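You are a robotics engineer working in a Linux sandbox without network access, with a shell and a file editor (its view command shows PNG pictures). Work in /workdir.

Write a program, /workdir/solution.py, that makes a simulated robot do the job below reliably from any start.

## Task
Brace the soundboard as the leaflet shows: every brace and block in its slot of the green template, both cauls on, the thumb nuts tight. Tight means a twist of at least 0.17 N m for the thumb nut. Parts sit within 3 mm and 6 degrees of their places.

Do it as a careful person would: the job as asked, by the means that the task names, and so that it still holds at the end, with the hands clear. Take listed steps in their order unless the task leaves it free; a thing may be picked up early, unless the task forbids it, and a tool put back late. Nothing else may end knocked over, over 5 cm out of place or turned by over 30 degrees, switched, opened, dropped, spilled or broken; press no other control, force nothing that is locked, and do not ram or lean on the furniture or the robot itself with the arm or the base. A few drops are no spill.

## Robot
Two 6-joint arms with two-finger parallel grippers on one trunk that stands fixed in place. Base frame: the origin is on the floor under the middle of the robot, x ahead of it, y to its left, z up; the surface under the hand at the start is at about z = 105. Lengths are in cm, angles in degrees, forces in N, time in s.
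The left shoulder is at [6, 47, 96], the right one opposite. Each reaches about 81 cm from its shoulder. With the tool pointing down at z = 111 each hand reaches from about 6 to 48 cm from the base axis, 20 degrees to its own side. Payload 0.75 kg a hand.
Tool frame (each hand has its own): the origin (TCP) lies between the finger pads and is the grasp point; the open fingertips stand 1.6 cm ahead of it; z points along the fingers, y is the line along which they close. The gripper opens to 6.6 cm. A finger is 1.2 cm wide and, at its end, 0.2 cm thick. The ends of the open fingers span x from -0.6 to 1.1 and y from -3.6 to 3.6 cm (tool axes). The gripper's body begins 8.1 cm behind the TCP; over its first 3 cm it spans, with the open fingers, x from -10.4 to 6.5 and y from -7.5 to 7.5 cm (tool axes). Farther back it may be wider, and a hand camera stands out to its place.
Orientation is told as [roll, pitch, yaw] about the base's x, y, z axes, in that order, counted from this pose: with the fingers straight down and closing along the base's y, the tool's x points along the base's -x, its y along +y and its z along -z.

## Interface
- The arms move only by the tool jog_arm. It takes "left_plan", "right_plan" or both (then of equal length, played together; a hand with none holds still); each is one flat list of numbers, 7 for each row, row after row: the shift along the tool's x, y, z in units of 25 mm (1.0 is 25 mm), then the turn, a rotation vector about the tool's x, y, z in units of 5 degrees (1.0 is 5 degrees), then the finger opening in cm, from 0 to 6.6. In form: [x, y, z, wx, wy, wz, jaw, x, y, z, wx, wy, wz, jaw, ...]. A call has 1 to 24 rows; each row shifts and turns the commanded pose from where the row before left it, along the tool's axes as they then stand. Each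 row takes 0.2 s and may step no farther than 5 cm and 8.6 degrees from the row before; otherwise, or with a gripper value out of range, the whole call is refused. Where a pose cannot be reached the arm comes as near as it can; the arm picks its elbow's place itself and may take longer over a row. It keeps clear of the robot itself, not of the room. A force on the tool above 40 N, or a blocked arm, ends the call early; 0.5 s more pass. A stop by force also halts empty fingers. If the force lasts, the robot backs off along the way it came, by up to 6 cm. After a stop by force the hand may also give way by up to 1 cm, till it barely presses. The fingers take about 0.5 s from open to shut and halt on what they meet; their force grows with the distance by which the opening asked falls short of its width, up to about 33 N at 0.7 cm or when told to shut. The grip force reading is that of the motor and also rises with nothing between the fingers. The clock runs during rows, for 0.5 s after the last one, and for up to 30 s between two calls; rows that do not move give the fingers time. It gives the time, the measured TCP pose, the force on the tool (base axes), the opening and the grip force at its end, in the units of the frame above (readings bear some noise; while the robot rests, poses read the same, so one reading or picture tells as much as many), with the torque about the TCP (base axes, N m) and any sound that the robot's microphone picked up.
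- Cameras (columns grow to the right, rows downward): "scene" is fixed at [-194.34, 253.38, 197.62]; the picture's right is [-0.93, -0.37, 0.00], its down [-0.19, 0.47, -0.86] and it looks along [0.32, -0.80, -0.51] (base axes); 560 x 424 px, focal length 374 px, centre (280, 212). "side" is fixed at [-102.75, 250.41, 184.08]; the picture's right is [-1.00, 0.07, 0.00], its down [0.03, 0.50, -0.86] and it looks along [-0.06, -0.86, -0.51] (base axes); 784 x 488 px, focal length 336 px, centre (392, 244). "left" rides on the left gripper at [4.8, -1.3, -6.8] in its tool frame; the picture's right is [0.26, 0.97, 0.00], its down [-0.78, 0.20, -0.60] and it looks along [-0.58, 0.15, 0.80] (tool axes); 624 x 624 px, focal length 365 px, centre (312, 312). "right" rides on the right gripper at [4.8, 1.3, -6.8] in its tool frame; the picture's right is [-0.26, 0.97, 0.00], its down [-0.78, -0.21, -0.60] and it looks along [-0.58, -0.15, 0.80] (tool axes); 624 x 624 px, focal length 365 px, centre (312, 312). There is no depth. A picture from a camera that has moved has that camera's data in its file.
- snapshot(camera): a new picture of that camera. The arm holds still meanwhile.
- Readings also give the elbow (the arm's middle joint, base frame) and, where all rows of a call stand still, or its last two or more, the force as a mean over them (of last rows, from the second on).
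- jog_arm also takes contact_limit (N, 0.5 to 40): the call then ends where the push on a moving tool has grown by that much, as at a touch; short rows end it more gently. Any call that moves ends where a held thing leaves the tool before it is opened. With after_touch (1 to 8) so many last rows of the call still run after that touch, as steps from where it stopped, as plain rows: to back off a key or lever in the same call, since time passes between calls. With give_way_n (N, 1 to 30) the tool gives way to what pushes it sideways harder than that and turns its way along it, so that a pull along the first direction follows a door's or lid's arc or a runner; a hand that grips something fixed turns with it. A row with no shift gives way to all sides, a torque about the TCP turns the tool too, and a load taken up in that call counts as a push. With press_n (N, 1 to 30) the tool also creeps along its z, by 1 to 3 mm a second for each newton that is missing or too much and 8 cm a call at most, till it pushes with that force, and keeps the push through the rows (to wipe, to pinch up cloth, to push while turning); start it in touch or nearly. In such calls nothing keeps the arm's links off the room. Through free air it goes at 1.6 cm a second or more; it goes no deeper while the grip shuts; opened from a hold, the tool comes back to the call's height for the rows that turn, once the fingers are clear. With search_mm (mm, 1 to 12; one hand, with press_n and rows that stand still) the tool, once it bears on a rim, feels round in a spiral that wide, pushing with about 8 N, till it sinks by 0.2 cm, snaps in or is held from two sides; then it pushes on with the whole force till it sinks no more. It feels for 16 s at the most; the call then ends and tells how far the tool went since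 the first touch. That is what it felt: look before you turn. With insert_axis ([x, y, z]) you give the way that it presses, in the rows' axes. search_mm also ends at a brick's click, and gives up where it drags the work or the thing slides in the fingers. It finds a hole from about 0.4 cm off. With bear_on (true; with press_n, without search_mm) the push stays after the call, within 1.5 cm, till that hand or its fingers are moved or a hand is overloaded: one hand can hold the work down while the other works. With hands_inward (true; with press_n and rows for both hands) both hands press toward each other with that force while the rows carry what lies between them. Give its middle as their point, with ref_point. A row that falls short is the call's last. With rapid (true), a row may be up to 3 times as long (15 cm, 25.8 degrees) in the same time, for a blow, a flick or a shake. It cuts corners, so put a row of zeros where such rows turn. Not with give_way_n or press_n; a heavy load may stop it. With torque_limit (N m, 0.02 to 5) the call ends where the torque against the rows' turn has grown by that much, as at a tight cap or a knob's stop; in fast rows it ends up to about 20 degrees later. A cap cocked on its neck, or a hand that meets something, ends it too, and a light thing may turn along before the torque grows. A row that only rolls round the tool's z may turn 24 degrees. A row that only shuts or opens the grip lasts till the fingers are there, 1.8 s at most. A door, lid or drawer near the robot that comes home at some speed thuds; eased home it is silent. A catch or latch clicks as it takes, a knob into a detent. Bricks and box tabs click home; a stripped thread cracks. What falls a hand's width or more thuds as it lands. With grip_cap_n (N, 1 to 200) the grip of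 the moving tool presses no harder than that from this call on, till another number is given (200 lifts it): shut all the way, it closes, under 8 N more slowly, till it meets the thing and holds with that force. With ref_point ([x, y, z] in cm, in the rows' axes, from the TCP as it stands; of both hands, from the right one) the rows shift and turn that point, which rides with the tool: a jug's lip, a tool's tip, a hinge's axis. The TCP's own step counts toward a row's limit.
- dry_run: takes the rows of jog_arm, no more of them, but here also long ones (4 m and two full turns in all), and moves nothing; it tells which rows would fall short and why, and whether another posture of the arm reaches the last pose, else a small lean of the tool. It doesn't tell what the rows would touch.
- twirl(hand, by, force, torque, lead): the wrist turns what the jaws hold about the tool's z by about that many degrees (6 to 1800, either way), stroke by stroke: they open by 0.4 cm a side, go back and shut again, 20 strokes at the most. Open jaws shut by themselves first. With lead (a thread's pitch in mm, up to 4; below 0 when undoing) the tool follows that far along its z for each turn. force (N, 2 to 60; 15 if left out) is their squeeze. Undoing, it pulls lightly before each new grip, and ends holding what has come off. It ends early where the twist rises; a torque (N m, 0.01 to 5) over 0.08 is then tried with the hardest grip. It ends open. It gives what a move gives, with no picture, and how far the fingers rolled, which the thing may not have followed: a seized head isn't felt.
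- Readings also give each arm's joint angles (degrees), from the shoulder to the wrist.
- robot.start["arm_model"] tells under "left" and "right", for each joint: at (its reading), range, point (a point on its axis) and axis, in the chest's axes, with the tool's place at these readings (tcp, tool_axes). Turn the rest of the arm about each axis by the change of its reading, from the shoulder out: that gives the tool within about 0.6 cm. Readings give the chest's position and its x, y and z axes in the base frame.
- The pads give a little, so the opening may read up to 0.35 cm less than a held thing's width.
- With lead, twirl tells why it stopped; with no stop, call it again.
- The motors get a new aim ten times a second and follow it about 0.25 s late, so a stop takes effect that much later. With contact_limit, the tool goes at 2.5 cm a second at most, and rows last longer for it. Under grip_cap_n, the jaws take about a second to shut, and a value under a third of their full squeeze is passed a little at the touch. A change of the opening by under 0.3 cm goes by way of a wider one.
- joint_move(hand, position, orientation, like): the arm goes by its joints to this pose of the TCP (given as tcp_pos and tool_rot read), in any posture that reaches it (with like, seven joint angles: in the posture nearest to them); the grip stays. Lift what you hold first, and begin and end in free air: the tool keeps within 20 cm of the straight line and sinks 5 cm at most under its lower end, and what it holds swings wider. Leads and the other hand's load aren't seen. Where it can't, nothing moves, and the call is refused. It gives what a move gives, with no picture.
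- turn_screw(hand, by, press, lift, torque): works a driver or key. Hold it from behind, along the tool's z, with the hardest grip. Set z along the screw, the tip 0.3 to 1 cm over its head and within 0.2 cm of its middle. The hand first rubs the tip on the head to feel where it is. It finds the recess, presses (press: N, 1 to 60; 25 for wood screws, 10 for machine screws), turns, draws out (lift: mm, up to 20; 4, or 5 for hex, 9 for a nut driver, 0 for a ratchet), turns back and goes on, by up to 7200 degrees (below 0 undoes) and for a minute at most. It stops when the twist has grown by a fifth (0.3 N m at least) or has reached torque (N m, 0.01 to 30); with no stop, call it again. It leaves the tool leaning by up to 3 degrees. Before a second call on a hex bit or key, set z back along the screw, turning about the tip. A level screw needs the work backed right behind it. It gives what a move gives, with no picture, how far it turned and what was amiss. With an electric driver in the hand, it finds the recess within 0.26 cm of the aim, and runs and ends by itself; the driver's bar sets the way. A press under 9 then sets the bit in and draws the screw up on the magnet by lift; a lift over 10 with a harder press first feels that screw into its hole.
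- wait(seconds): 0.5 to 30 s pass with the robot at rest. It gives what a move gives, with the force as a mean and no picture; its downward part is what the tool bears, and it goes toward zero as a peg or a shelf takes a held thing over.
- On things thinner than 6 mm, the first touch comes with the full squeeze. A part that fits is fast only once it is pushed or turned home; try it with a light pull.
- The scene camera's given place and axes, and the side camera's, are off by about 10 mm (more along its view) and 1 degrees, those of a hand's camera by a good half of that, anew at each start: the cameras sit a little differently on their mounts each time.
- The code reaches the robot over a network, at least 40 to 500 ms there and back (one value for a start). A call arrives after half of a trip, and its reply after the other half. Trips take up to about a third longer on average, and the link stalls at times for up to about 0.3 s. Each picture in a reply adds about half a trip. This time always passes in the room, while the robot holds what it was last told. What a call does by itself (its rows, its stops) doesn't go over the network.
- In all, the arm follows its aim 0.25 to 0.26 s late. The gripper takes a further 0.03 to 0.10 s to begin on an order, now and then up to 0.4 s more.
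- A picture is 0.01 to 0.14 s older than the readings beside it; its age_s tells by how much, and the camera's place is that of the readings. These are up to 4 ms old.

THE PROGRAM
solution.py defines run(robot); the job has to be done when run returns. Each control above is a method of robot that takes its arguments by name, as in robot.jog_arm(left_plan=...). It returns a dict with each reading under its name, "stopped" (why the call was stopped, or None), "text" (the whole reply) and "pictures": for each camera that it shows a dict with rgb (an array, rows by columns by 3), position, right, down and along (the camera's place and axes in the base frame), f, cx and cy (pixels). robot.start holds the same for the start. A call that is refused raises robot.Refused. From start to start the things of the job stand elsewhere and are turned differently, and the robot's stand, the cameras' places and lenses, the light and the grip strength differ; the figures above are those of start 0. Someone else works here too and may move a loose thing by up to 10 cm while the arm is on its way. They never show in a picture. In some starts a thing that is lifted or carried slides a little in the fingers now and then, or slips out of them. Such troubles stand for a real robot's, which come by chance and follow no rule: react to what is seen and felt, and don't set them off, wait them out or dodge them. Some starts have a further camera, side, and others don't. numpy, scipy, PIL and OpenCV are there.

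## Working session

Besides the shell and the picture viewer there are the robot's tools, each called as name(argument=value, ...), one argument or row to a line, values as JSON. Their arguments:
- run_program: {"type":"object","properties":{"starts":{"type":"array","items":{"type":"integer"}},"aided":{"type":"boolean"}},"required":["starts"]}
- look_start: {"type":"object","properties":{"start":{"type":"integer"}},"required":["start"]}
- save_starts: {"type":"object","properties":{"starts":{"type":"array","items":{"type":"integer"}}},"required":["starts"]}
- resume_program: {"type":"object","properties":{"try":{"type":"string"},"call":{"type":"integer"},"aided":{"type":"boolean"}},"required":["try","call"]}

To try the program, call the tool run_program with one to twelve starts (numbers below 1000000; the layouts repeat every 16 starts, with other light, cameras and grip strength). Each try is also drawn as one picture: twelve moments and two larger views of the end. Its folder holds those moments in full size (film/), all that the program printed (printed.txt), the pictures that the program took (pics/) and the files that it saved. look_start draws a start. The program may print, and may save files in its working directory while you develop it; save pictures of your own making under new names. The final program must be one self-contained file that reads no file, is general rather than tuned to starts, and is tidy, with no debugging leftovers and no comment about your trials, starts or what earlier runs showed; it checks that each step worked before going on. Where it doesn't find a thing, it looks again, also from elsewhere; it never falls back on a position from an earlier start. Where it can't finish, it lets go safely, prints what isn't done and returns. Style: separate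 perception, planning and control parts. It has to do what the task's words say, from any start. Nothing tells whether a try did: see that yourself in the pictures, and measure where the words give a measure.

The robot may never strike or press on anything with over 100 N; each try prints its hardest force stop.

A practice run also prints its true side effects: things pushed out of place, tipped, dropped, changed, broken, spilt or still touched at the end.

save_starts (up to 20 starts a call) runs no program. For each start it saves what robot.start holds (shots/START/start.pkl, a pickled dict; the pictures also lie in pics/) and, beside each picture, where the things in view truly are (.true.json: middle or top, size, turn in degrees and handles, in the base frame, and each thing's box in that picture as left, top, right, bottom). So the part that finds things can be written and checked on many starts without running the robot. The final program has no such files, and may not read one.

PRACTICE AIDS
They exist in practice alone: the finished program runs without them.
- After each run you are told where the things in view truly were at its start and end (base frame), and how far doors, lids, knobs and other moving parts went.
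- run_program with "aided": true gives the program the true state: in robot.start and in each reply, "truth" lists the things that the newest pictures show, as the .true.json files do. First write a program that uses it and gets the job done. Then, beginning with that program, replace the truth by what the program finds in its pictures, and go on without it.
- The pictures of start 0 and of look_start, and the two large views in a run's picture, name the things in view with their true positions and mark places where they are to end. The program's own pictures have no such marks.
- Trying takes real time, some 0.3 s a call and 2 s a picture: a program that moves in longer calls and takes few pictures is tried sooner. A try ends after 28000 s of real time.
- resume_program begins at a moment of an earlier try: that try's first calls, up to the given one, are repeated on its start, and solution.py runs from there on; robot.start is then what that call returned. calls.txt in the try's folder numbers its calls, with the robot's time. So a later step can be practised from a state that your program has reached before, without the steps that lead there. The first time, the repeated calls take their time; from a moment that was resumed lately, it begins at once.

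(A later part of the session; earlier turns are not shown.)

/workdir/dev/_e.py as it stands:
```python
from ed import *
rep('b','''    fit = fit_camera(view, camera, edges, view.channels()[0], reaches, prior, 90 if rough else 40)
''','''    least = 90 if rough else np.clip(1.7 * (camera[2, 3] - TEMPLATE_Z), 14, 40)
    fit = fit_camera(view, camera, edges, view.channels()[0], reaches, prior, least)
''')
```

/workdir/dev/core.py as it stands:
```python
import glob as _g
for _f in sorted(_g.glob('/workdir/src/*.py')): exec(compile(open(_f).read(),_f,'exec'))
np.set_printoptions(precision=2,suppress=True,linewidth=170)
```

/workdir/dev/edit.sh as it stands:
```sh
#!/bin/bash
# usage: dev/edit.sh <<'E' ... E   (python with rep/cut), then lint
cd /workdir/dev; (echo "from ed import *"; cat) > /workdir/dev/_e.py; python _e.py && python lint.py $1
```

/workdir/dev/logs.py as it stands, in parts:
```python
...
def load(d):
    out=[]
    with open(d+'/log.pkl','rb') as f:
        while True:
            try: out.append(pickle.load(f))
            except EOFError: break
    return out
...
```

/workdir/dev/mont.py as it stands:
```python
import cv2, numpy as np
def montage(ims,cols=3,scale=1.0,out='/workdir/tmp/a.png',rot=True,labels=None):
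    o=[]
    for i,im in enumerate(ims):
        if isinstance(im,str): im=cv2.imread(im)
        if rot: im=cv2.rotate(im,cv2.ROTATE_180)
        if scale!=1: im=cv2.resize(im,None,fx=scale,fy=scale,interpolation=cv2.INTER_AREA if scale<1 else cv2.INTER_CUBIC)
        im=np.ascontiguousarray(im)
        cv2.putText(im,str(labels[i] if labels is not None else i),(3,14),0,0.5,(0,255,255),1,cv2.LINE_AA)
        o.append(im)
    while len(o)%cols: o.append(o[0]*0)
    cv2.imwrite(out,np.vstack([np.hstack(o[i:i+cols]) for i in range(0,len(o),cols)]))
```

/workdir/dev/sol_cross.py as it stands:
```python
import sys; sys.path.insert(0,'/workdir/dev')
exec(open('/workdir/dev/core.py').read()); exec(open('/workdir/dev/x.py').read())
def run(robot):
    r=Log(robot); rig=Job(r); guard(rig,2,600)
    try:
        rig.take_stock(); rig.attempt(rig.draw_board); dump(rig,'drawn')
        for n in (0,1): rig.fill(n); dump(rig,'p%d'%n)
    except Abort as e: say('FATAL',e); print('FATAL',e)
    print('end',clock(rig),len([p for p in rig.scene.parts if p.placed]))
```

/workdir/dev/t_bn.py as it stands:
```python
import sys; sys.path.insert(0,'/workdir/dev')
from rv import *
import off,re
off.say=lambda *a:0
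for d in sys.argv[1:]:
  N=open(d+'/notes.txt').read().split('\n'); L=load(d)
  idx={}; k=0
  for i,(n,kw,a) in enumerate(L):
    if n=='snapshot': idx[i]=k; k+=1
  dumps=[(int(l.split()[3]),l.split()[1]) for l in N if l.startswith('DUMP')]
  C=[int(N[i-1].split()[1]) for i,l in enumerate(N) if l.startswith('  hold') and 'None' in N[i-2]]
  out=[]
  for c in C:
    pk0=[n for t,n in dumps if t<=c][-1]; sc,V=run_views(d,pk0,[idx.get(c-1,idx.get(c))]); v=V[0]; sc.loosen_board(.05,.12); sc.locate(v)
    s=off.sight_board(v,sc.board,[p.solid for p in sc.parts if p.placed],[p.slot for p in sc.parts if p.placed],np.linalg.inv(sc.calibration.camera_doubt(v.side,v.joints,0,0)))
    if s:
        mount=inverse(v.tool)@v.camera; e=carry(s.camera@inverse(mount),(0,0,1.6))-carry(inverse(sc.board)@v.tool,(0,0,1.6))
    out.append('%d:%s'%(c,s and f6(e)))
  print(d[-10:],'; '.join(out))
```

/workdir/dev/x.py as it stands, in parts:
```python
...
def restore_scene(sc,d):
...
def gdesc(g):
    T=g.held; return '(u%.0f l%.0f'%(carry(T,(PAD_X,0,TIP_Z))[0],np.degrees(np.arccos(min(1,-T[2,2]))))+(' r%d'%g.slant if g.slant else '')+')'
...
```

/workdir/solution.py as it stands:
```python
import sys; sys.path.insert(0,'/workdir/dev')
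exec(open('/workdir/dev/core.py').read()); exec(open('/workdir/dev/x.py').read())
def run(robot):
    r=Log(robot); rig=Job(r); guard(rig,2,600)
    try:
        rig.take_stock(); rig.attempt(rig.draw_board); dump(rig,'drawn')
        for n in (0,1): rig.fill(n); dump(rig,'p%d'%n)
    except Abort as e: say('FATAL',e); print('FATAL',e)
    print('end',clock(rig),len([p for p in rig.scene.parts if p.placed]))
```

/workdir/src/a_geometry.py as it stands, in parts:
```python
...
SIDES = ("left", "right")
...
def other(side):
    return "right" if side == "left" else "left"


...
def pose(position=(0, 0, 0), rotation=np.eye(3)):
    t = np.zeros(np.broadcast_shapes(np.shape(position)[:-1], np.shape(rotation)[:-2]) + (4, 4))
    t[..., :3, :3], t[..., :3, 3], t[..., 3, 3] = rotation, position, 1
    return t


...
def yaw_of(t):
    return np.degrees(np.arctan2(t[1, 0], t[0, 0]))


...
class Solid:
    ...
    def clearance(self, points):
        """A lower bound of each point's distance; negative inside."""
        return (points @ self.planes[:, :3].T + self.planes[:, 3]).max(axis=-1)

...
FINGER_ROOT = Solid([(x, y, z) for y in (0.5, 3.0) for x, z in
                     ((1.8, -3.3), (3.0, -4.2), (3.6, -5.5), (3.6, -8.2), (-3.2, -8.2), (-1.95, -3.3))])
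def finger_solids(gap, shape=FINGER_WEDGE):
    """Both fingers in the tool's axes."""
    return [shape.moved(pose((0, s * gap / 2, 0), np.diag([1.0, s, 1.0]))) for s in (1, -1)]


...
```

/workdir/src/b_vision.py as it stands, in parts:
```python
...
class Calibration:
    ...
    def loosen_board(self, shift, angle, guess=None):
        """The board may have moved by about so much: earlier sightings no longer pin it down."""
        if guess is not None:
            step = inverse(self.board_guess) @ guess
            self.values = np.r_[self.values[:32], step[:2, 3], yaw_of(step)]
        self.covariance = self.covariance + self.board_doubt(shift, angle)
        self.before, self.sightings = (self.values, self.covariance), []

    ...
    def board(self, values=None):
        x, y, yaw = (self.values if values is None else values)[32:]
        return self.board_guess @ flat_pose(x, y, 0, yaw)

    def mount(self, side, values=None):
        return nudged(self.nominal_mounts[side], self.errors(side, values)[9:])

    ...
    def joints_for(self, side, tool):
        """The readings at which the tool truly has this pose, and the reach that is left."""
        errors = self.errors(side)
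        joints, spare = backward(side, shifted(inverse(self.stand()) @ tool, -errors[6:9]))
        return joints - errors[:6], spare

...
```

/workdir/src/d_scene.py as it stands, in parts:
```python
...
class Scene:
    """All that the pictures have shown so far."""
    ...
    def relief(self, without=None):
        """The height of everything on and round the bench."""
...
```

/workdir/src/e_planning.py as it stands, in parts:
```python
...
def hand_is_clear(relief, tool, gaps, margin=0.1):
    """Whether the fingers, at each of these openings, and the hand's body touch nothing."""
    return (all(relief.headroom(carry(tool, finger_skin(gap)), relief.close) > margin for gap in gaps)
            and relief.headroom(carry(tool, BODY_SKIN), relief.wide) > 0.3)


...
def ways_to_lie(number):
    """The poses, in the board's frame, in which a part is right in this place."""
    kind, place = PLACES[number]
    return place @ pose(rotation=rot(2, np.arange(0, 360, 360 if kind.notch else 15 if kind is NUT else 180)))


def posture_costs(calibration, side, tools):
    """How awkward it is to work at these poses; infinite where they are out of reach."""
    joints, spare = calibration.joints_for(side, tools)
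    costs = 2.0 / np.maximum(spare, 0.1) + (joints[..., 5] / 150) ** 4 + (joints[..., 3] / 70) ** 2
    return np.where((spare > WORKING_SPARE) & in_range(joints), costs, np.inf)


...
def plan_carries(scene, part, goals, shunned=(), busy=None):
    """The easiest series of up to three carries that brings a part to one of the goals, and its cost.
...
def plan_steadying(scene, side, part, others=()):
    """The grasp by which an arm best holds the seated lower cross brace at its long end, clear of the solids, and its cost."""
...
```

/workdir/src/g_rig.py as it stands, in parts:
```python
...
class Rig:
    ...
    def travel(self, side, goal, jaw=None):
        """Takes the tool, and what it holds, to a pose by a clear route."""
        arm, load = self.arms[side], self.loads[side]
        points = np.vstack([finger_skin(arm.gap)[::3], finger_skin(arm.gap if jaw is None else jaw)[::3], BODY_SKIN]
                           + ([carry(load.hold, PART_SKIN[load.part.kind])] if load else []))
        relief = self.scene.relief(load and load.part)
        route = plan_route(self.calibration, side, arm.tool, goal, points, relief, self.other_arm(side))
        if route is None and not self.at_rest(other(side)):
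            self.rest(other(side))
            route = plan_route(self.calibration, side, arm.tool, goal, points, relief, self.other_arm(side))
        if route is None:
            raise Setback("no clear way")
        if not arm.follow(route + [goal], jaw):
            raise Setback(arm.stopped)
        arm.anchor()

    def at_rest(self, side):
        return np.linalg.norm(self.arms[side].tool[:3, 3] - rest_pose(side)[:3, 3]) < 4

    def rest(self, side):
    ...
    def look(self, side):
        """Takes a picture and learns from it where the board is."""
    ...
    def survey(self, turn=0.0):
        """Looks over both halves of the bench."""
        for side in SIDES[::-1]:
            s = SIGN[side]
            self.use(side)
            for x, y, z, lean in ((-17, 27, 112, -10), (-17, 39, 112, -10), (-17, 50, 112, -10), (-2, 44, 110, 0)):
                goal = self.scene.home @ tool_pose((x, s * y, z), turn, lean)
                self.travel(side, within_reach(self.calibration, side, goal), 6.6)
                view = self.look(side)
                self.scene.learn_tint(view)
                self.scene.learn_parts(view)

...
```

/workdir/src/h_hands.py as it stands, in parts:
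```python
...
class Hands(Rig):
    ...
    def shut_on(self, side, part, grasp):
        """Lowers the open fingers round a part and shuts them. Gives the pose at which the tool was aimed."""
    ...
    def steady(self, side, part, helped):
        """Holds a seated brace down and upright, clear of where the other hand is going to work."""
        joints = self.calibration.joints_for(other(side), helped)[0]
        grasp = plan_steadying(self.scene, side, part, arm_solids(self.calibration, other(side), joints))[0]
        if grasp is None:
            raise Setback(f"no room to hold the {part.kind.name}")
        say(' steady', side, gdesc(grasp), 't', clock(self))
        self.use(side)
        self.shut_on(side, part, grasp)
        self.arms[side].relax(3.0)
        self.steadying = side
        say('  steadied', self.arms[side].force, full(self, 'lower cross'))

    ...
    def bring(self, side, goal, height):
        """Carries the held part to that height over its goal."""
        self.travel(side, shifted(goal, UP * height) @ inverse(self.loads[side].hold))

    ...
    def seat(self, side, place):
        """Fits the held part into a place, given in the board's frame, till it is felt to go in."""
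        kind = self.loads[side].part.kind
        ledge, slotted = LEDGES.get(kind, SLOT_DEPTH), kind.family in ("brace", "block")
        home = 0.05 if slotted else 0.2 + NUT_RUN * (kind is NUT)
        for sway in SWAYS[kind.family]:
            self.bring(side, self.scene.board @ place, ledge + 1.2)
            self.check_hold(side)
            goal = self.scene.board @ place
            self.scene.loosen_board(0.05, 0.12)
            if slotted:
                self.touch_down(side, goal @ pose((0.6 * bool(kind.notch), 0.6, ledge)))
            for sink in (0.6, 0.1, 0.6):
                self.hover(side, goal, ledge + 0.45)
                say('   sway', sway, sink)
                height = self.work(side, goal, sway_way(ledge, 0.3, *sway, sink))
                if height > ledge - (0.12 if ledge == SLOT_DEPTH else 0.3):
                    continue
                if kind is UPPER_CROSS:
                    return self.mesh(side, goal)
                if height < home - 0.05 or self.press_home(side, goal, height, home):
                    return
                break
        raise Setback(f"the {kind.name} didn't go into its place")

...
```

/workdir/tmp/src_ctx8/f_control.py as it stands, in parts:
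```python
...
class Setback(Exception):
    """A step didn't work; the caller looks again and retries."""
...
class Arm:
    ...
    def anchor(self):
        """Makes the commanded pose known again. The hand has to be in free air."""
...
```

View /workdir/tmp/a.png

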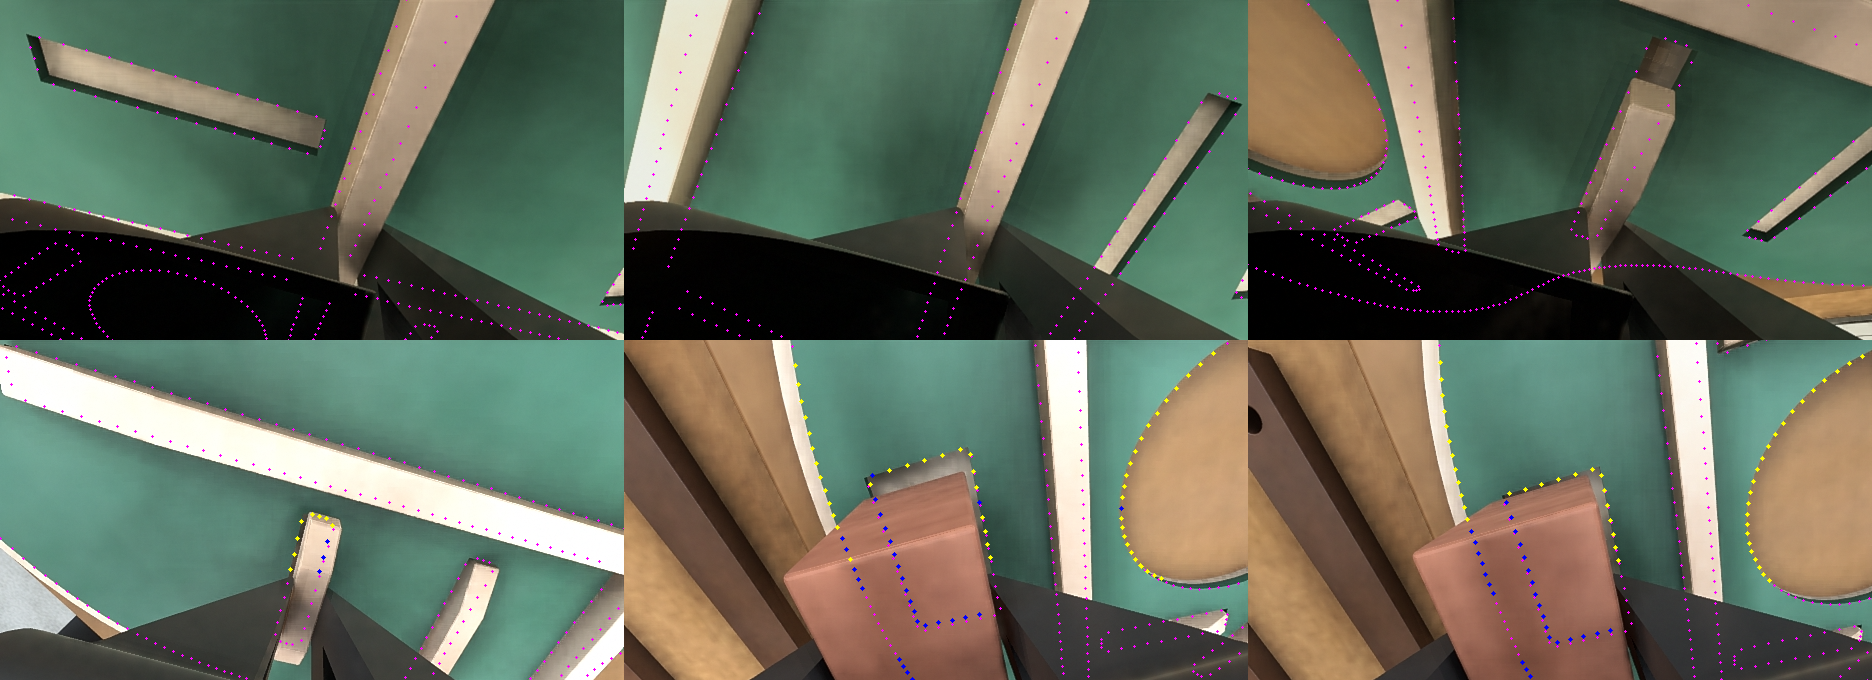

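```bash
cd /workdir/dev; sed -n 224,233p ../src/a_geometry.py; sed -n 14,22p ../src/b_vision.py; sed -n 49,60p ../src/b_vision.py; python - <<'E'
import sys; sys.path.insert(0,'/workdir/dev')
from rv import *
import glob
for d in sorted(glob.glob('../runs/03[23]*')):
    sc=Scene(); restore_scene(sc,pickle.load(open(d+'/drawn.pkl','rb')))
    print(d[-10:],[(sc.calibration.mount(s)[:3,3], round(min(f.clearance(sc.calibration.mount(s)[:3,3]) for f in finger_solids(.7,FINGER_ROOT)),2)) for s in SIDES])
E
```

```text
FINGER_WEDGE = Solid([(0.805, 0, 1.6), (-0.175, 0, 1.6), (0.805, 0.177, 1.6), (-0.175, 0.177, 1.6),
                      (1.45, 0.5, -3.4), (-1.93, 0.5, -3.4), (1.83, 2.38, -3.4), (-1.93, 2.38, -3.4)])
FINGER_ROOT = Solid([(x, y, z) for y in (0.5, 3.0) for x, z in
                     ((1.8, -3.3), (3.0, -4.2), (3.6, -5.5), (3.6, -8.2), (-3.2, -8.2), (-1.95, -3.3))])


def finger_solids(gap, shape=FINGER_WEDGE):
    """Both fingers in the tool's axes."""
    return [shape.moved(pose((0, s * gap / 2, 0), np.diag([1.0, s, 1.0]))) for s in (1, -1)]

        self.focal = picture["f"]
        self.centre = np.array([picture["cx"], picture["cy"]])
        self.size = np.array(self.rgb.shape[1::-1])
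        self.camera = self.tool = self.near_finger = None
        self.fingers = []

    def locate(self, camera, mount):
        self.camera, self.tool = camera, camera @ inverse(mount)
        self.fingers = [s.moved(self.tool) for shape in (FINGER_WEDGE, FINGER_ROOT) for s in finger_solids(self.gap, shape)]
        pixels = self.project(points)
        seen = self.in_frame(pixels) & (sample(self.near_finger, pixels) == 0)
        for solid in solids:
            seen[seen] = ~solid.hides(self.camera[:3, 3], points[seen], margin)
        return seen

    def finger_mask(self, margin=0.15, tips_only=False, cell=4):
        columns, rows = np.meshgrid(*(np.arange(cell / 2, n, cell) for n in self.size))
        far = self.camera[:3, 3] + 15 * self.rays(np.c_[columns.ravel(), rows.ravel()])
        solids = self.fingers[:2] if tips_only else self.fingers
        hidden = np.any([s.hides(self.camera[:3, 3], far, margin) for s in solids], axis=0)
        return cv2.resize(hidden.reshape(rows.shape).astype(np.uint8), tuple(self.size), interpolation=cv2.INTER_NEAREST) > 0
32_start32 [(array([ 4.88, -1.  , -7.07]), np.float64(1.28)), (array([ 4.76,  1.43, -6.63]), np.float64(1.16))]
32_start35 [(array([ 4.26, -0.65, -6.1 ]), np.float64(0.66)), (array([ 4.71,  1.34, -6.78]), np.float64(1.11))]
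32_start39 [(array([ 3.7 , -1.71, -6.45]), np.float64(0.1)), (array([ 4.62,  1.53, -7.12]), np.float64(1.02))]
32_start42 [(array([ 5.42, -1.54, -7.74]), np.float64(1.82)), (array([ 4.41,  1.46, -6.43]), np.float64(0.81))]
33_start16 [(array([ 5.18, -1.09, -6.52]), np.float64(1.58)), (array([ 4.59,  1.43, -6.  ]), np.float64(0.99))]
33_start24 [(array([ 5.  , -1.51, -6.9 ]), np.float64(1.4)), (array([ 4.53,  0.66, -6.45]), np.float64(0.93))]
33_start32 [(array([ 4.88, -0.99, -7.07]), np.float64(1.28)), (array([ 4.77,  1.43, -6.63]), np.float64(1.17))]
33_start42 [(array([ 5.42, -1.53, -7.74]), np.float64(1.82)), (array([ 4.41,  1.47, -6.42]), np.float64(0.81))]
33_start45 [(array([ 3.98, -0.93, -5.65]), np.float64(0.38)), (array([ 4.52,  0.84, -7.08]), np.float64(0.92))]
33_start46 [(array([ 4.28, -1.09, -5.89]), np.float64(0.68)), (array([ 4.71,  1.44, -6.71]), np.float64(1.11))]
33_start47 [(array([ 5.28, -1.49, -6.79]), np.float64(1.68)), (array([ 4.33,  0.79, -6.53]), np.float64(0.73))]
33_start50 [(array([ 4.48, -1.  , -6.98]), np.float64(0.88)), (array([ 4.73,  0.89, -6.27]), np.float64(1.13))]
```

```bash
cd /workdir; dev/edit.sh <<'E'
rep('a','''        """Which points lie behind the body, as seen from the eye."""
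        start = self.planes[:, :3] @ eye + self.planes[:, 3] - margin
''','''        """Which points lie behind the body, widened by a margin that leaves the eye outside it."""
        start = self.planes[:, :3] @ eye + self.planes[:, 3]
        start -= min(margin, start.max() - 0.2)
''')
E
cd dev; timeout 550 python t_bn.py ../runs/032_start39 2>&1 | tail -3;  timeout 550 python t_ends.py ../runs/032_start39; cd ..; cp dev/sol_cross.py solution.py; (timeout 400 python dev/mock.py 0 | tail -3) & (timeout 400 python dev/mock.py 7 | tail -3); wait; grep -h "carry\|steady\|SETB\|confirm" tmp/mock0/notes.txt tmp/mock7/notes.txt | cut -c1-150
```

```text
ok
32_start39 72:0.00 0.09 0.12; 93:None; 135:0.00 0.01 -0.03; 155:0.06 0.04 -0.07; 175:-0.07 0.11 0.11; 211:None; 232:-0.10 0.20 0.15; 248:-0.02 0.02 -0.00; 269:None; 290:None; 313:0.01 0.05 -0.02; 327:0.09 0.07 0.02; 340:0.11 0.05 0.02; 353:0.14 0.10 0.02; 385:0.10 0.09 0.01; 408:-0.03 -0.02 0.00; 449:-0.00 0.03 0.01; 466:None; 559:-0.00 -0.03 -0.03; 741:None; 878:None
032_start39 lower c:0.00(0.0,0.0) upper c:0.00(0.0,0.0) long to:0.00(0.0,0.2) short t:0.00(1.2,0.0) shoulde:0.00(0.0,2.2) finger :0.00(2.2,1.2) finger :0.00(3.5,2.5) short b:0.00(3.5,2.5) short b:0.00(3.0,1.0) short b:0.00(3.8,3.0) short b:0.00(4.8,2.5) caul:0.00(0.8,1.2) caul:lost
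end 241.8 2
mock 0 59s real clock 242 unplaced ['long tone bar', 'short tone bar', 'shoulder bar', 'finger brace', 'short brace', 'finger brace', 'short brace', 'neck block', 'tail block', 'caul', 'caul', 'thumb nut', 'thumb nut', 'thumb nut', 'thumb nut', 'short brace', 'short brace'] nuts [0, 0, 0, 0] board [-5.2  0.6] []
end 294.8 2
mock 7 60s real clock 295 unplaced ['long tone bar', 'short tone bar', 'shoulder bar', 'finger brace', 'short brace', 'finger brace', 'short brace', 'neck block', 'tail block', 'caul', 'caul', 'thumb nut', 'thumb nut', 'thumb nut', 'thumb nut', 'short brace', 'short brace'] nuts [0, 0, 0, 0] board [-5.6 -1.1] []
 carry lower cross brace 47.78 35.16 80.80 l(u0 l5) t 119.6
  confirm 0.05 TRUE foot 82.4 tilt 0
 carry upper cross brace 48.28 38.60 80.80 l(u0 l5)>r(u4 l20) t 162.2
 carry upper cross brace 35.69 2.32 83.50 r(u4 l20) t 186.9
 steady left (u-12 l35) t 194.3
  confirm 0.07 TRUE foot 82.4 tilt 0
 carry lower cross brace 55.58 28.81 80.80 l(u-2 l15) t 152.6
  confirm 0.05 TRUE foot 82.4 tilt 0
 carry upper cross brace 72.25 49.91 80.80 l(u0 l25)>r(u4 l15) t 188.4
 carry upper cross brace 38.81 0.26 83.50 r(u4 l15) t 216.7
SETBACK Setback('no room to hold the lower cross brace') 224.1 
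 carry upper cross brace 37.38 -0.49 83.50 r(u4 l20) t 239.3
 steady left (u-12 l35) t 246.7
  confirm 0.12 TRUE foot 82.4 tilt 0
```

```bash
cd /workdir; dev/edit.sh <<'E'
rep('h','''        joints = self.calibration.joints_for(other(side), helped)[0]
''','''        self.use(side)
        joints = self.calibration.joints_for(other(side), helped)[0]
''')
rep('h','''        self.use(side)
        self.shut_on(side, part, grasp)
''','''        self.shut_on(side, part, grasp)
''')
rep('g','''            raise Setback(arm.stopped)
        arm.anchor()

''','''            raise Setback(arm.stopped)
        arm.anchor()
        if load:
            load.part.pose = arm.tool @ load.hold

''')
rep('h','''        for sway in SWAYS[kind.family]:
            self.bring''','''        for count, sway in enumerate(SWAYS[kind.family]):
            if count:
                self.scene.loosen_board(0.2, 0.5)
                self.bring(side, self.scene.board @ place, ledge + 8)
                self.look(side)
            self.bring''')
E
(timeout 400 python dev/mock.py 1 | tail -1| cut -c1-60) & (timeout 400 python dev/mock.py 7 | tail -1 | cut -c1-60); wait; grep -h "carry\|steady\|SETB\|confirm" tmp/mock1/notes.txt tmp/mock7/notes.txt | cut -c1-150
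```

```text
ok
mock 7 55s real clock 272 unplaced ['long tone bar', 'short 
mock 1 58s real clock 248 unplaced ['long tone bar', 'should
 carry lower cross brace 45.68 27.09 80.80 l(u0 l5) t 72.3
 carry lower cross brace 61.69 42.99 80.80 l(u-2 l20) t 128.8
  confirm 0.06 TRUE foot 82.4 tilt 0
 carry upper cross brace 73.65 35.64 80.80 l(u0 l30)>r(u6 l40) t 165.9
 carry upper cross brace 47.68 7.11 83.50 r(u6 l40) t 191.8
 steady left (u-12 l25) t 204.0
  confirm 0.08 TRUE foot 82.4 tilt 0
 carry lower cross brace 55.58 28.81 80.80 l(u-2 l15) t 152.6
  confirm 0.05 TRUE foot 82.4 tilt 0
 carry upper cross brace 72.25 49.91 80.80 l(u0 l25)>r(u4 l15) t 188.4
 carry upper cross brace 38.81 0.26 83.50 r(u4 l15) t 216.7
 steady left (u-12 l35) t 228.5
  confirm 0.05 TRUE foot 82.4 tilt 0
```

run_program(
  starts=[32,24,42,49,47,46,51,54],
  aided=true,
)

```text
start 32: the program ran to its end; ended at 294 s after 138 calls; force stops 0; side effects: none; picture: runs/034_start32/film.png
truly, at the start (base frame, cm): lower cross brace middle [47.8, 35.2, 80.8], turned -3.0 degrees; upper cross brace middle [48.3, 38.6, 80.8], turned -1.0 degrees; long tone bar middle [45.5, 61.2, 80.6], turned -46.0 degrees; short tone bar middle [50.5, 47.2, 80.6], turned -120.0 degrees; shoulder bar middle [70.7, 51.8, 80.8], turned -65.0 degrees; finger brace middle [33.4, 32.3, 80.6], turned 0.0 degrees; finger brace middle [41.9, 46.2, 80.6], turned -20.0 degrees; short brace middle [51.3, 31.6, 80.6], turned -9.0 degrees; neck block middle [56.5, -46.7, 83.0], turned -179.0 degrees; tail block middle [40.1, -46.1, 83.2], turned -122.0 degrees; walnut caul middle [51.1, -19.4, 80.7], turned 4.0 degrees; walnut caul middle [47.9, -28.0, 80.7], turned 1.0 degrees; thumb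 nut middle [49.3, -41.4, 80.7], turned -39.0 degrees; thumb nut middle [74.8, -27.2, 80.7], turned -55.0 degrees; thumb nut middle [68.3, -27.1, 80.7], turned -145.0 degrees; thumb nut middle [78.9, -34.6, 80.7], turned 43.0 degrees
truly, at the end (base frame, cm): lower cross brace middle [42.1, 7.3, 83.1], turned -45.0 degrees; upper cross brace middle [46.0, 6.6, 83.1], turned -135.0 degrees; long tone bar middle [45.5, 61.2, 80.6], turned -46.0 degrees; short tone bar middle [50.5, 47.2, 80.6], turned -120.0 degrees; shoulder bar middle [70.7, 51.8, 80.8], turned -65.0 degrees; finger brace middle [33.4, 32.3, 80.6], turned 0.0 degrees; short brace middle [37.1, 55.8, 80.6], turned -110.0 degrees; finger brace middle [41.9, 46.2, 80.6], turned -20.0 degrees; short brace middle [51.3, 31.6, 80.6], turned -9.0 degrees; neck block middle [56.5, -46.7, 83.0], turned -179.0 degrees; tail block middle [40.1, -46.1, 83.2], turned -122.0 degrees; walnut caul middle [51.1, -19.4, 80.7], turned 4.0 degrees; walnut caul middle [47.9, -28.0, 80.7], turned 1.0 degrees; thumb nut middle [49.3, -41.4, 80.7], turned -39.0 degrees; thumb nut middle [74.8, -27.2, 80.7], turned -55.0 degrees; thumb nut middle [68.3, -27.1, 80.7], turned -145.0 degrees
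end 294.2 2

start 24: the program ran to its end; ended at 335 s after 167 calls; force stops 0; side effects: none; picture: runs/034_start24/film.png
truly, at the start (base frame, cm): lower cross brace middle [53.7, 33.3, 80.8], turned 6.0 degrees; upper cross brace middle [66.5, 57.6, 80.8], turned 166.0 degrees; long tone bar middle [38.5, 60.5, 80.6], turned 44.0 degrees; short tone bar middle [50.1, 49.0, 80.6], turned -11.0 degrees; shoulder bar middle [45.9, 44.8, 80.8], turned -3.0 degrees; finger brace middle [33.6, 47.6, 80.6], turned -74.0 degrees; short brace middle [63.8, 42.4, 80.6], turned -61.0 degrees; short brace middle [69.1, -36.4, 80.6], turned -160.0 degrees; finger brace middle [52.3, 41.2, 80.6], turned -2.0 degrees; short brace middle [75.0, 37.5, 80.6], turned -84.0 degrees; short brace middle [77.6, -34.8, 80.6], turned 161.0 degrees; neck block middle [51.2, -35.2, 83.0], turned -99.0 degrees; tail block middle [35.4, -30.4, 83.2], turned 50.0 degrees; walnut caul middle [50.0, -18.6, 80.7], turned -1.0 degrees; walnut caul middle [61.3, -26.0, 80.7], turned 10.0 degrees; thumb nut middle [30.5, -19.7, 80.7], turned 75.0 degrees
truly, at the end (base frame, cm): lower cross brace middle [41.7, 7.3, 83.1], turned -45.0 degrees; upper cross brace middle [45.5, 6.6, 83.1], turned -135.0 degrees; long tone bar middle [38.5, 60.5, 80.6], turned 44.0 degrees; short tone bar middle [50.1, 49.0, 80.6], turned -11.0 degrees; shoulder bar middle [45.9, 44.8, 80.8], turned -3.0 degrees; finger brace middle [33.6, 47.6, 80.6], turned -74.0 degrees; short brace middle [63.8, 42.4, 80.6], turned -61.0 degrees; finger brace middle [52.3, 41.2, 80.6], turned -2.0 degrees; short brace middle [75.0, 37.5, 80.6], turned -84.0 degrees; neck block middle [51.2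, -35.2, 83.0], turned -99.0 degrees; tail block middle [35.4, -30.4, 83.2], turned 50.0 degrees; walnut caul middle [50.0, -18.6, 80.7], turned -1.0 degrees; walnut caul middle [61.3, -26.0, 80.7], turned 10.0 degrees; bracing board middle [44.0, 6.6, 83.3], turned -90.0 degrees; leaflet middle [77.9, 7.0, 93.3], turned -90.0 degrees
end 334.8 2

start 42: the program ran to its end; ended at 330 s after 145 calls; force stops 0; side effects: none; picture: runs/034_start42/film.png
truly, at the start (base frame, cm): lower cross brace middle [49.5, 27.6, 80.8], turned -3.0 degrees; upper cross brace middle [51.9, 34.1, 80.8], turned 2.0 degrees; long tone bar middle [47.9, 44.5, 80.6], turned -3.0 degrees; short tone bar middle [71.8, 43.8, 80.6], turned 95.0 degrees; shoulder bar middle [43.6, 37.6, 80.8], turned -1.0 degrees; finger brace middle [65.7, 45.2, 80.6], turned 40.0 degrees; short brace middle [30.7, 29.3, 80.6], turned 54.0 degrees; short brace middle [50.2, -40.2, 80.6], turned -176.0 degrees; finger brace middle [34.1, 45.2, 80.6], turned 1.0 degrees; short brace middle [66.4, 28.8, 80.6], turned -108.0 degrees; short brace middle [73.6, -30.0, 80.6], turned 80.0 degrees; neck block middle [41.5, -41.8, 83.0], turned -122.0 degrees; tail block middle [62.5, -43.3, 83.2], turned -138.0 degrees; walnut caul middle [50.0, -23.4, 80.7], turned -1.0 degrees; walnut caul middle [51.1, -31.4, 80.7], turned -2.0 degrees; thumb nut middle [31.6, -24.4, 80.7], turned -90.0 degrees
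truly, at the end (base frame, cm): lower cross brace middle [41.8, 2.4, 83.1], turned -45.0 degrees; upper cross brace middle [45.7, 1.7, 83.1], turned -135.0 degrees; long tone bar middle [47.9, 44.5, 80.6], turned -3.0 degrees; shoulder bar middle [43.6, 37.6, 80.8], turned -1.0 degrees; short brace middle [73.6, -30.0, 80.6], turned 80.0 degrees; neck block middle [41.5, -41.8, 83.0], turned -122.0 degrees; tail block middle [62.5, -43.3, 83.2], turned -138.0 degrees; walnut caul middle [50.0, -23.4, 80.7], turned -1.0 degrees; walnut caul middle [51.1, -31.4, 80.7], turned -2.0 degrees; bracing board middle [44.1, 1.6, 83.3], turned -90.0 degrees; leaflet middle [77.9, 2.0, 93.3], turned -90.0 degrees
end 329.4 2

start 49: the program ran to its end; ended at 362 s after 188 calls; force stops 0; side effects: none; picture: runs/034_start49/film.png
truly, at the start (base frame, cm): lower cross brace middle [45.7, 27.1, 80.8], turned 87.0 degrees; upper cross brace middle [73.7, 35.7, 80.8], turned -6.0 degrees; long tone bar middle [79.4, 56.4, 80.6], turned -169.0 degrees; short tone bar middle [75.0, 43.7, 80.6], turned 21.0 degrees; shoulder bar middle [56.6, 45.1, 80.8], turned 10.0 degrees; short brace middle [50.5, -46.9, 80.6], turned -62.0 degrees; neck block middle [62.5, -43.0, 83.0], turned 109.0 degrees; tail block middle [52.7, -34.9, 83.2], turned -85.0 degrees; walnut caul middle [64.1, -24.8, 80.7], turned 4.0 degrees
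truly, at the end (base frame, cm): lower cross brace middle [57.9, 7.5, 83.1], turned -53.0 degrees; upper cross brace middle [61.6, 6.2, 83.1], turned -143.0 degrees; long tone bar middle [79.4, 56.4, 80.6], turned -169.0 degrees; short tone bar middle [75.0, 43.7, 80.6], turned 21.0 degrees; shoulder bar middle [56.6, 45.1, 80.8], turned 10.0 degrees; tail block middle [52.7, -34.9, 83.2], turned -85.0 degrees; walnut caul middle [65.6, -19.5, 80.7], turned -1.0 degrees; walnut caul middle [64.1, -24.8, 80.7], turned 4.0 degrees; thumb nut middle [79.4, -31.8, 80.7], turned -173.0 degrees; bracing board middle [60.1, 6.4, 83.3], turned -98.0 degrees; leaflet middle [92.9, 7.0, 93.3], turned -90.0 degrees
end 361.4 2

start 47: the program ran to its end; ended at 243 s after 138 calls; force stops 0; side effects: none; picture: runs/034_start47/film.png
truly, at the start (base frame, cm): lower cross brace middle [48.9, 24.5, 80.8], turned 4.0 degrees; upper cross brace middle [49.8, 28.1, 80.8], turned 1.0 degrees; long tone bar middle [40.5, 36.7, 80.6], turned -11.0 degrees; short tone bar middle [62.3, 48.8, 80.6], turned 158.0 degrees; shoulder bar middle [45.0, 42.8, 80.8], turned 1.0 degrees; finger brace middle [48.6, 54.1, 80.6], turned 51.0 degrees; short brace middle [70.4, 25.4, 80.6], turned 96.0 degrees; short brace middle [45.6, -48.0, 80.6], turned -162.0 degrees; finger brace middle [30.5, 29.5, 80.6], turned 110.0 degrees; short brace middle [55.1, 33.0, 80.6], turned -41.0 degrees; neck block middle [46.1, -55.2, 83.0], turned 96.0 degrees; tail block middle [73.3, -38.5, 83.2], turned -147.0 degrees; walnut caul middle [47.6, -30.3, 80.7], turned 2.0 degrees; walnut caul middle [51.4, -38.8, 80.7], turned 9.0 degrees; thumb nut middle [67.9, -45.4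, 80.7], turned -93.0 degrees; bracing board middle [50.0, -3.0, 83.3], turned -90.0 degrees
truly, at the end (base frame, cm): lower cross brace middle [42.5, -2.1, 83.1], turned -46.0 degrees; upper cross brace middle [46.3, -2.9, 83.1], turned -136.0 degrees; long tone bar middle [40.5, 36.7, 80.6], turned -11.0 degrees; short tone bar middle [62.3, 48.8, 80.6], turned 158.0 degrees; shoulder bar middle [45.0, 42.8, 80.8], turned 1.0 degrees; finger brace middle [48.6, 54.1, 80.6], turned 51.0 degrees; short brace middle [70.4, 25.4, 80.6], turned 96.0 degrees; short brace middle [45.6, -48.0, 80.6], turned -162.0 degrees; finger brace middle [30.5, 29.5, 80.6], turned 110.0 degrees; short brace middle [55.1, 33.0, 80.6], turned -41.0 degrees; neck block middle [46.1, -55.2, 83.0], turned 96.0 degrees; tail block middle [73.3, -38.5, 83.2], turned -147.0 degrees; walnut caul middle [47.6, -30.3, 80.7], turned 2.0 degrees; walnut caul middle [51.4, -38.8, 80.7], turned 9.0 degrees; bracing board middle [44.8, -2.9, 83.3], turned -91.0 degrees; leaflet middle [77.9, -3.0, 93.3], turned -90.0 degrees
end 242.9 2

start 46: the program ran to its end; ended at 303 s after 139 calls; force stops 0; side effects: none; picture: runs/034_start46/film.png
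truly, at the start (base frame, cm): lower cross brace middle [48.0, 29.3, 80.8], turned 5.0 degrees; upper cross brace middle [49.0, 33.5, 80.8], turned 0.0 degrees; long tone bar middle [40.7, 53.7, 80.6], turned 161.0 degrees; short tone bar middle [70.8, 36.2, 80.6], turned 107.0 degrees; shoulder bar middle [42.0, 38.9, 80.8], turned 164.0 degrees; finger brace middle [62.1, 42.0, 80.6], turned -106.0 degrees; short brace middle [33.5, 45.8, 80.6], turned -6.0 degrees; short brace middle [30.1, -38.9, 80.6], turned -94.0 degrees; finger brace middle [71.6, 49.0, 80.6], turned 156.0 degrees; short brace middle [57.0, 42.0, 80.6], turned 96.0 degrees; short brace middle [58.7, -44.6, 80.6], turned 101.0 degrees; neck block middle [64.3, -39.1, 83.0], turned 12.0 degrees; tail block middle [38.9, -47.0, 83.2], turned -173.0 degrees; walnut caul middle [50.9, -25.8, 80.7], turned -3.0 degrees; walnut caul middle [59.0, -32.3, 80.7], turned -2.0 degrees; thumb nut middle [45.4, -50.2, 80.7], turned -5.0 degrees
truly, at the end (base frame, cm): lower cross brace middle [41.9, 2.2, 83.1], turned -45.0 degrees; upper cross brace middle [45.7, 1.5, 83.1], turned -135.0 degrees; long tone bar middle [40.7, 53.7, 80.6], turned 161.0 degrees; short tone bar middle [70.8, 36.2, 80.6], turned 107.0 degrees; shoulder bar middle [42.0, 38.9, 80.8], turned 164.0 degrees; short brace middle [58.7, -44.6, 80.6], turned 101.0 degrees; neck block middle [64.3, -39.1, 83.0], turned 12.0 degrees; tail block middle [38.9, -47.0, 83.2], turned -173.0 degrees; walnut caul middle [50.9, -25.8, 80.7], turned -3.0 degrees; walnut caul middle [59.0, -32.3, 80.7], turned -2.0 degrees; thumb nut middle [45.4, -50.2, 80.7], turned -5.0 degrees; thumb nut middle [46.9, -55.5, 80.7], turned -175.0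 degrees; bracing board middle [44.2, 1.5, 83.3], turned -90.0 degrees
end 302.9 2

start 51: the program ran to its end; ended at 205 s after 105 calls; force stops 0; side effects: none; picture: runs/034_start51/film.png
truly, at the start (base frame, cm): lower cross brace middle [48.0, 20.3, 80.8], turned -3.0 degrees; upper cross brace middle [47.4, 24.8, 80.8], turned -1.0 degrees; long tone bar middle [62.3, 39.7, 80.6], turned 174.0 degrees; short tone bar middle [72.4, 29.3, 80.6], turned -57.0 degrees; shoulder bar middle [48.7, 40.2, 80.8], turned -89.0 degrees; finger brace middle [41.6, 29.9, 80.6], turned -161.0 degrees; short brace middle [40.5, 37.7, 80.6], turned -155.0 degrees; finger brace middle [33.6, 40.9, 80.6], turned -36.0 degrees; short brace middle [31.4, 20.6, 80.6], turned 88.0 degrees; short brace middle [72.1, -36.7, 80.6], turned -44.0 degrees; neck block middle [32.5, -47.1, 83.0], turned 73.0 degrees; tail block middle [65.4, -49.1, 83.2], turned 148.0 degrees; walnut caul middle [51.3, -36.5, 80.7], turned 2.0 degrees; walnut caul middle [49.5, -40.8, 80.7], turned 0.0 degrees; thumb nut middle [75.0, -52.1, 80.7], turned 94.0 degrees; thumb nut middle [54.3, -46.9, 80.7], turned -35.0 degrees
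truly, at the end (base frame, cm): lower cross brace middle [41.9, -7.3, 83.1], turned -46.0 degrees; upper cross brace middle [33.8, -5.7, 83.5], turned -76.0 degrees; long tone bar middle [62.3, 39.7, 80.6], turned 174.0 degrees; short tone bar middle [72.4, 29.3, 80.6], turned -57.0 degrees; shoulder bar middle [48.7, 40.2, 80.8], turned -89.0 degrees; finger brace middle [41.6, 29.9, 80.6], turned -161.0 degrees; short brace middle [40.5, 37.7, 80.6], turned -155.0 degrees; short brace middle [42.8, -52.8, 80.6], turned -12.0 degrees; finger brace middle [33.6, 40.9, 80.6], turned -36.0 degrees; short brace middle [72.1, -36.7, 80.6], turned -44.0 degrees; neck block middle [32.5, -47.1, 83.0], turned 73.0 degrees; tail block middle [65.4, -49.1, 83.2], turned 148.0 degrees; walnut caul middle [51.3, -36.5, 80.7], turned 2.0 degrees; walnut caul middle [49.5, -40.8, 80.7], turned 0.0 degrees; thumb nut middle [42.2, -56.9, 80.7], turned 122.0 degrees; thumb nut middle [75.0, -52.1, 80.7], turned 94.0 degrees
FATAL too many setbacks
end 204.3 1

start 54: the program ran to its end; ended at 343 s after 164 calls; force stops 0; side effects: none; picture: runs/034_start54/film.png
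truly, at the start (base frame, cm): lower cross brace middle [65.9, 34.1, 80.8], turned 172.0 degrees; upper cross brace middle [53.3, 39.4, 80.8], turned -1.0 degrees; long tone bar middle [53.8, 51.3, 80.6], turned -14.0 degrees; short tone bar middle [78.7, 44.9, 80.6], turned -123.0 degrees; shoulder bar middle [48.4, 43.5, 80.8], turned 3.0 degrees; finger brace middle [62.9, 59.8, 80.6], turned -14.0 degrees; short brace middle [54.0, -49.0, 80.6], turned 161.0 degrees; finger brace middle [47.2, 58.6, 80.6], turned 146.0 degrees; short brace middle [37.6, 55.3, 80.6], turned -40.0 degrees; short brace middle [51.7, -42.2, 80.6], turned 133.0 degrees; neck block middle [38.1, -39.2, 83.0], turned 155.0 degrees; tail block middle [73.7, -48.1, 83.2], turned -161.0 degrees; walnut caul middle [54.2, -19.2, 80.7], turned -2.0 degrees; walnut caul middle [55.2, -24.3, 80.7], turned 1.0 degrees; thumb nut middle [49.5, -33.1, 80.7], turned 28.0 degrees; thumb nut middle [37.5, -28.6, 80.7], turned -177.0 degrees
truly, at the end (base frame, cm): lower cross brace middle [47.4, 7.2, 83.1], turned -45.0 degrees; upper cross brace middle [51.2, 6.5, 83.1], turned -135.0 degrees; long tone bar middle [53.8, 51.3, 80.6], turned -14.0 degrees; short tone bar middle [78.7, 44.9, 80.6], turned -123.0 degrees; shoulder bar middle [48.4, 43.5, 80.8], turned 3.0 degrees; finger brace middle [62.9, 59.8, 80.6], turned -14.0 degrees; finger brace middle [47.2, 58.6, 80.6], turned 146.0 degrees; short brace middle [51.7, -42.2, 80.6], turned 133.0 degrees; neck block middle [38.1, -39.2, 83.0], turned 155.0 degrees; tail block middle [73.7, -48.1, 83.2], turned -161.0 degrees; walnut caul middle [54.2, -19.2, 80.7], turned -2.0 degrees; walnut caul middle [55.2, -24.3, 80.7], turned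 1.0 degrees; thumb nut middle [49.5, -33.1, 80.7], turned 28.0 degrees; thumb nut middle [37.5, -28.6, 80.7], turned -177.0 degrees; thumb nut middle [64.6, -30.0, 80.7], turned -146.0 degrees; thumb nut middle [76.7, -31.3, 80.7], turned -132.0 degrees
end 343.2 2
```

```bash
cd /workdir/runs; grep -h "SETB\|STOP\|SHORT" 034*/notes.txt | cut -c1-170; for d in 034*; do echo "$d sways $(sed -n '/steadied/,$p' $d/notes.txt | grep -c ' sway') mesh $(grep -c ' mesh' $d/notes.txt) $(grep 'confirm' $d/notes.txt | awk '{printf "%s ",$2}') $(grep steadied $d/notes.txt | cut -c11-90)"; done; grep -v "^  board\|^  pic" 034_start51/notes.txt | tail -22 | cut -c1-160
```

```text
SETBACK Setback('no clear way') 159.0 
SETBACK Setback("the upper cross brace can't be brought to its place") 129.8 
SETBACK Setback("the upper cross brace can't be brought to its place") 193.2 
SETBACK Setback("the upper cross brace can't be brought to its place") 200.8 
SETBACK Setback("the upper cross brace can't be brought to its place") 204.3 
034_start24 sways 1 mesh 9 0.14 0.11   [ 2.3 -0.2  1.5] [41.6, 7.4, 83.1] y-45 t0 [82.3, 83.9]
034_start32 sways 1 mesh 4 0.07 0.10   [-3.2  0.9  3.8] [42.1, 7.4, 83.1] y-45 t2 [82.3, 84.0]
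034_start42 sways 1 mesh 9 0.05 0.04   [-0.2  0.8  1.7] [41.8, 2.4, 83.1] y-45 t0 [82.3, 83.9]
034_start46 sways 1 mesh 4 0.09 0.04   [-0.3  0.3  2.7] [41.9, 2.2, 83.1] y-45 t0 [82.3, 83.9]
034_start47 sways 1 mesh 2 0.12 0.05   [-1.   3.2  3.7] [42.4, -2.0, 83.1] y-46 t0 [82.3, 83.9]
034_start49 sways 1 mesh 2 0.11 0.10   [-0.2 -0.2  1.4] [57.9, 7.5, 83.1] y-53 t0 [82.3, 83.9]
034_start51 sways 0 mesh 0 0.04  
034_start54 sways 1 mesh 11 0.06 0.11   [-0.3  1.3  1.9] [47.4, 7.2, 83.1] y-45 t0 [82.3, 83.9]
   sway (0.25, 0.3, 0) 0.6
   work35 0.03 -0.08 -0.07 -0.19 -0.01 -0.23 [-6.8 10.4  5.7] T 82.3/0
   relaxed -0.02 0.04 -0.00
   opened -0.05 0.16 -0.01
  inplace 1 0.03 0.01 -0.02 -0.40 0.10 0.27 rise 0.04 doubt 0.06 a 0.97
  confirm 0.04 TRUE foot 82.3 tilt 0
DUMP p0 call 81 clock 158.4
 berth 1 None
  votes -1.00
 carry upper cross brace 47.17 24.73 80.80 l(u0 l15)>r(u4 l5) t 169.0
  track ('0.01 0.06 0.09', '0.06 0.00 0.04', '0.99')
  hold [0.03 -0.01 0.05 -0.11 -0.07 0.00 | 0.92] [0.04 -0.01 0.05 -0.15 -0.22 -0.04 | 0.92]
   work7 -0.00 -0.05 0.02 -0.25 -0.00 0.19 [ 0.8 -1.2  9.9] T 82.7/0
   relaxed -0.01 0.00 -0.00
   opened 0.12 0.09 -0.03
SETBACK Setback("the upper cross brace can't be brought to its place") 193.2 
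DUMP s1 call 98 clock 193.2
SETBACK Setback("the upper cross brace can't be brought to its place") 200.8 
DUMP s2 call 103 clock 200.8
SETBACK Setback("the upper cross brace can't be brought to its place") 204.3 
DUMP s3 call 105 clock 204.3
FATAL too many setbacks
```

```bash
cd /workdir/runs; grep -B6 "SETB" 034_start49/notes.txt 034_start47/notes.txt 034_start24/notes.txt 034_start54/notes.txt 034_start42/notes.txt 034_start46/notes.txt 034_start32/notes.txt | grep -v "  board\|  pic" | cut -c1-150; cd ../dev; cat > t_pl.py <<'E'
import sys; sys.path.insert(0,'/workdir/dev')
from rv import *
sc=Scene(); restore_scene(sc,pickle.load(open(sys.argv[1],'rb')))
p=[q for q in sc.parts if q.kind is UPPER_CROSS][0]; print(p.pose[:3,3],yaw_of(p.pose),p.notch_votes)
print([plan_steadying(sc,s,[q for q in sc.parts if q.kind is LOWER_CROSS][0])[1] for s in SIDES])
G=GRASPS[UPPER_CROSS]; rel=sc.relief(p)
for name,at in (('take',p.pose),('put',sc.board@PLACES[1][1])):
    c=posture_costs(sc.calibration,'right',at@np.array([g.tool for g in G])); ok=[n for n in np.flatnonzero(np.isfinite(c)) if not G[n].slant]
    print(name,len(ok),sum(hand_is_clear(rel,at@G[n].tool,(1.3,2.1)) for n in ok))
for b in (None,'left','right'):
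    r=plan_carries(sc,p,sc.board@ways_to_lie(1),(),b); print(b,r[1],r[0] and [c.side+gdesc(c.grasp) for c in r[0]])
E
python t_pl.py ../runs/034_start51/s1.pkl
```

```text
034_start49/notes.txt-closer ['lower cross brace'] 39.20 -44.53 80.70 14.67 8.46
034_start49/notes.txt-  votes 1.00
034_start49/notes.txt:SETBACK Setback("the upper cross brace can't be brought to its place") 129.8 
--
034_start24/notes.txt-  votes 2.00
034_start24/notes.txt- carry upper cross brace 66.19 57.79 80.80 l(u4 l15)>r(u4 l15) t 147.9
034_start24/notes.txt-  track ('-0.26 -0.03 -0.01', '0.09 0.00 0.04', '0.96')
034_start24/notes.txt:SETBACK Setback('no clear way') 159.0 
[33.5  -5.71 82.7 ] -76.16882203804968 1.0
[inf, np.float64(0.5113789804768497)]
take 205 176
put 75 72
None 3.9766611329330486 ['right(u4 l5)']
left 3.9766611329330486 ['right(u4 l5)']
right inf None
```

```bash
cd /workdir/runs; grep -v "  board\|  pic\|   " 034_start49/notes.txt | cut -c1-130 | head -32; grep -A12 "SETB" 034_start24/notes.txt | grep -v "  board\|  pic" | cut -c1-130;  grep -B3 "SETB" 034_start24/notes.txt | cut -c1-130
```

```text
closer ['lower cross brace'] 41.84 27.07 80.70 18.00 6.45
closer ['lower cross brace'] 42.49 3.44 80.70 18.00 5.36
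closer ['lower cross brace'] 41.44 -20.90 80.70 18.00 7.01
closer ['lower cross brace'] 41.65 -16.20 80.70 18.00 6.30
closer ['lower cross brace'] 38.47 -5.89 80.70 18.00 9.01
closer ['lower cross brace'] 38.66 -0.20 80.70 18.00 11.42
closer ['lower cross brace'] 42.08 -40.85 80.70 7.06 5.00
closer ['lower cross brace'] 39.34 -35.16 80.70 18.00 7.67
closer ['lower cross brace'] 39.65 -48.95 80.70 8.07 5.00
closer ['lower cross brace'] 39.20 -44.53 80.70 14.67 8.46
  votes 1.00
SETBACK Setback("the upper cross brace can't be brought to its place") 129.8 
DUMP s1 call 69 clock 129.8
  votes 2.00
 carry lower cross brace 46.10 26.90 80.80 l(u0 l0) t 137.8
  track ('0.01 -0.03 0.10', '0.05 0.01 0.05', '0.86')
  hold [-0.11 0.00 0.02 0.18 -0.19 0.21 | 0.94] [-0.20 0.01 0.02 0.55 -0.34 0.23 | 0.93]
  SURPRISE
DUMP drawn call 115 clock 212.4
 berth 0 None
  track ('0.13 -0.01 -0.04', '0.03 0.01 0.05', '0.98')
  votes 2.00
 carry lower cross brace 49.75 53.98 80.80 l(u-2 l20) t 216.2
  track ('-0.05 0.00 -0.10', '0.08 0.00 0.04', '0.78')
  hold [-0.01 0.00 -0.01 0.01 -0.09 0.44 | 0.99] [0.01 0.00 -0.00 0.01 -0.05 0.45 | 0.97]
  inplace 1 0.02 0.03 0.06 0.64 0.20 0.28 rise 0.11 doubt 0.07 a 0.96
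  confirm 0.11 TRUE foot 82.3 tilt 0
DUMP p0 call 135 clock 253.0
 berth 1 None
  votes -1.00
 carry upper cross brace 74.23 35.41 80.80 l(u0 l35)>r(u6 l40) t 257.9
  track ('0.05 -0.03 0.04', '0.09 0.00 0.05', '0.91')
SETBACK Setback('no clear way') 159.0 
DUMP s1 call 89 clock 159.0
  hold [0.09 -0.01 0.10 0.36 -0.17 -0.04 | 0.66] [0.23 -0.00 0.15 0.17 0.21 -0.12 | 0.63]
   work7 0.16 -0.14 -0.02 -0.07 -0.31 -0.26 [2.4 0.9 7.2] T 80.0/0
   relaxed -0.03 0.03 0.01
   opened -0.05 0.09 -0.01
  votes 3.00
  pic 83
  track ('-0.26 -0.03 -0.01', '0.09 0.00 0.04', '0.96')
  pick miss -0.05 0.05 0.02 gap 0.8 after -0.01 0.09 -0.08
SETBACK Setback('no clear way') 159.0 
```

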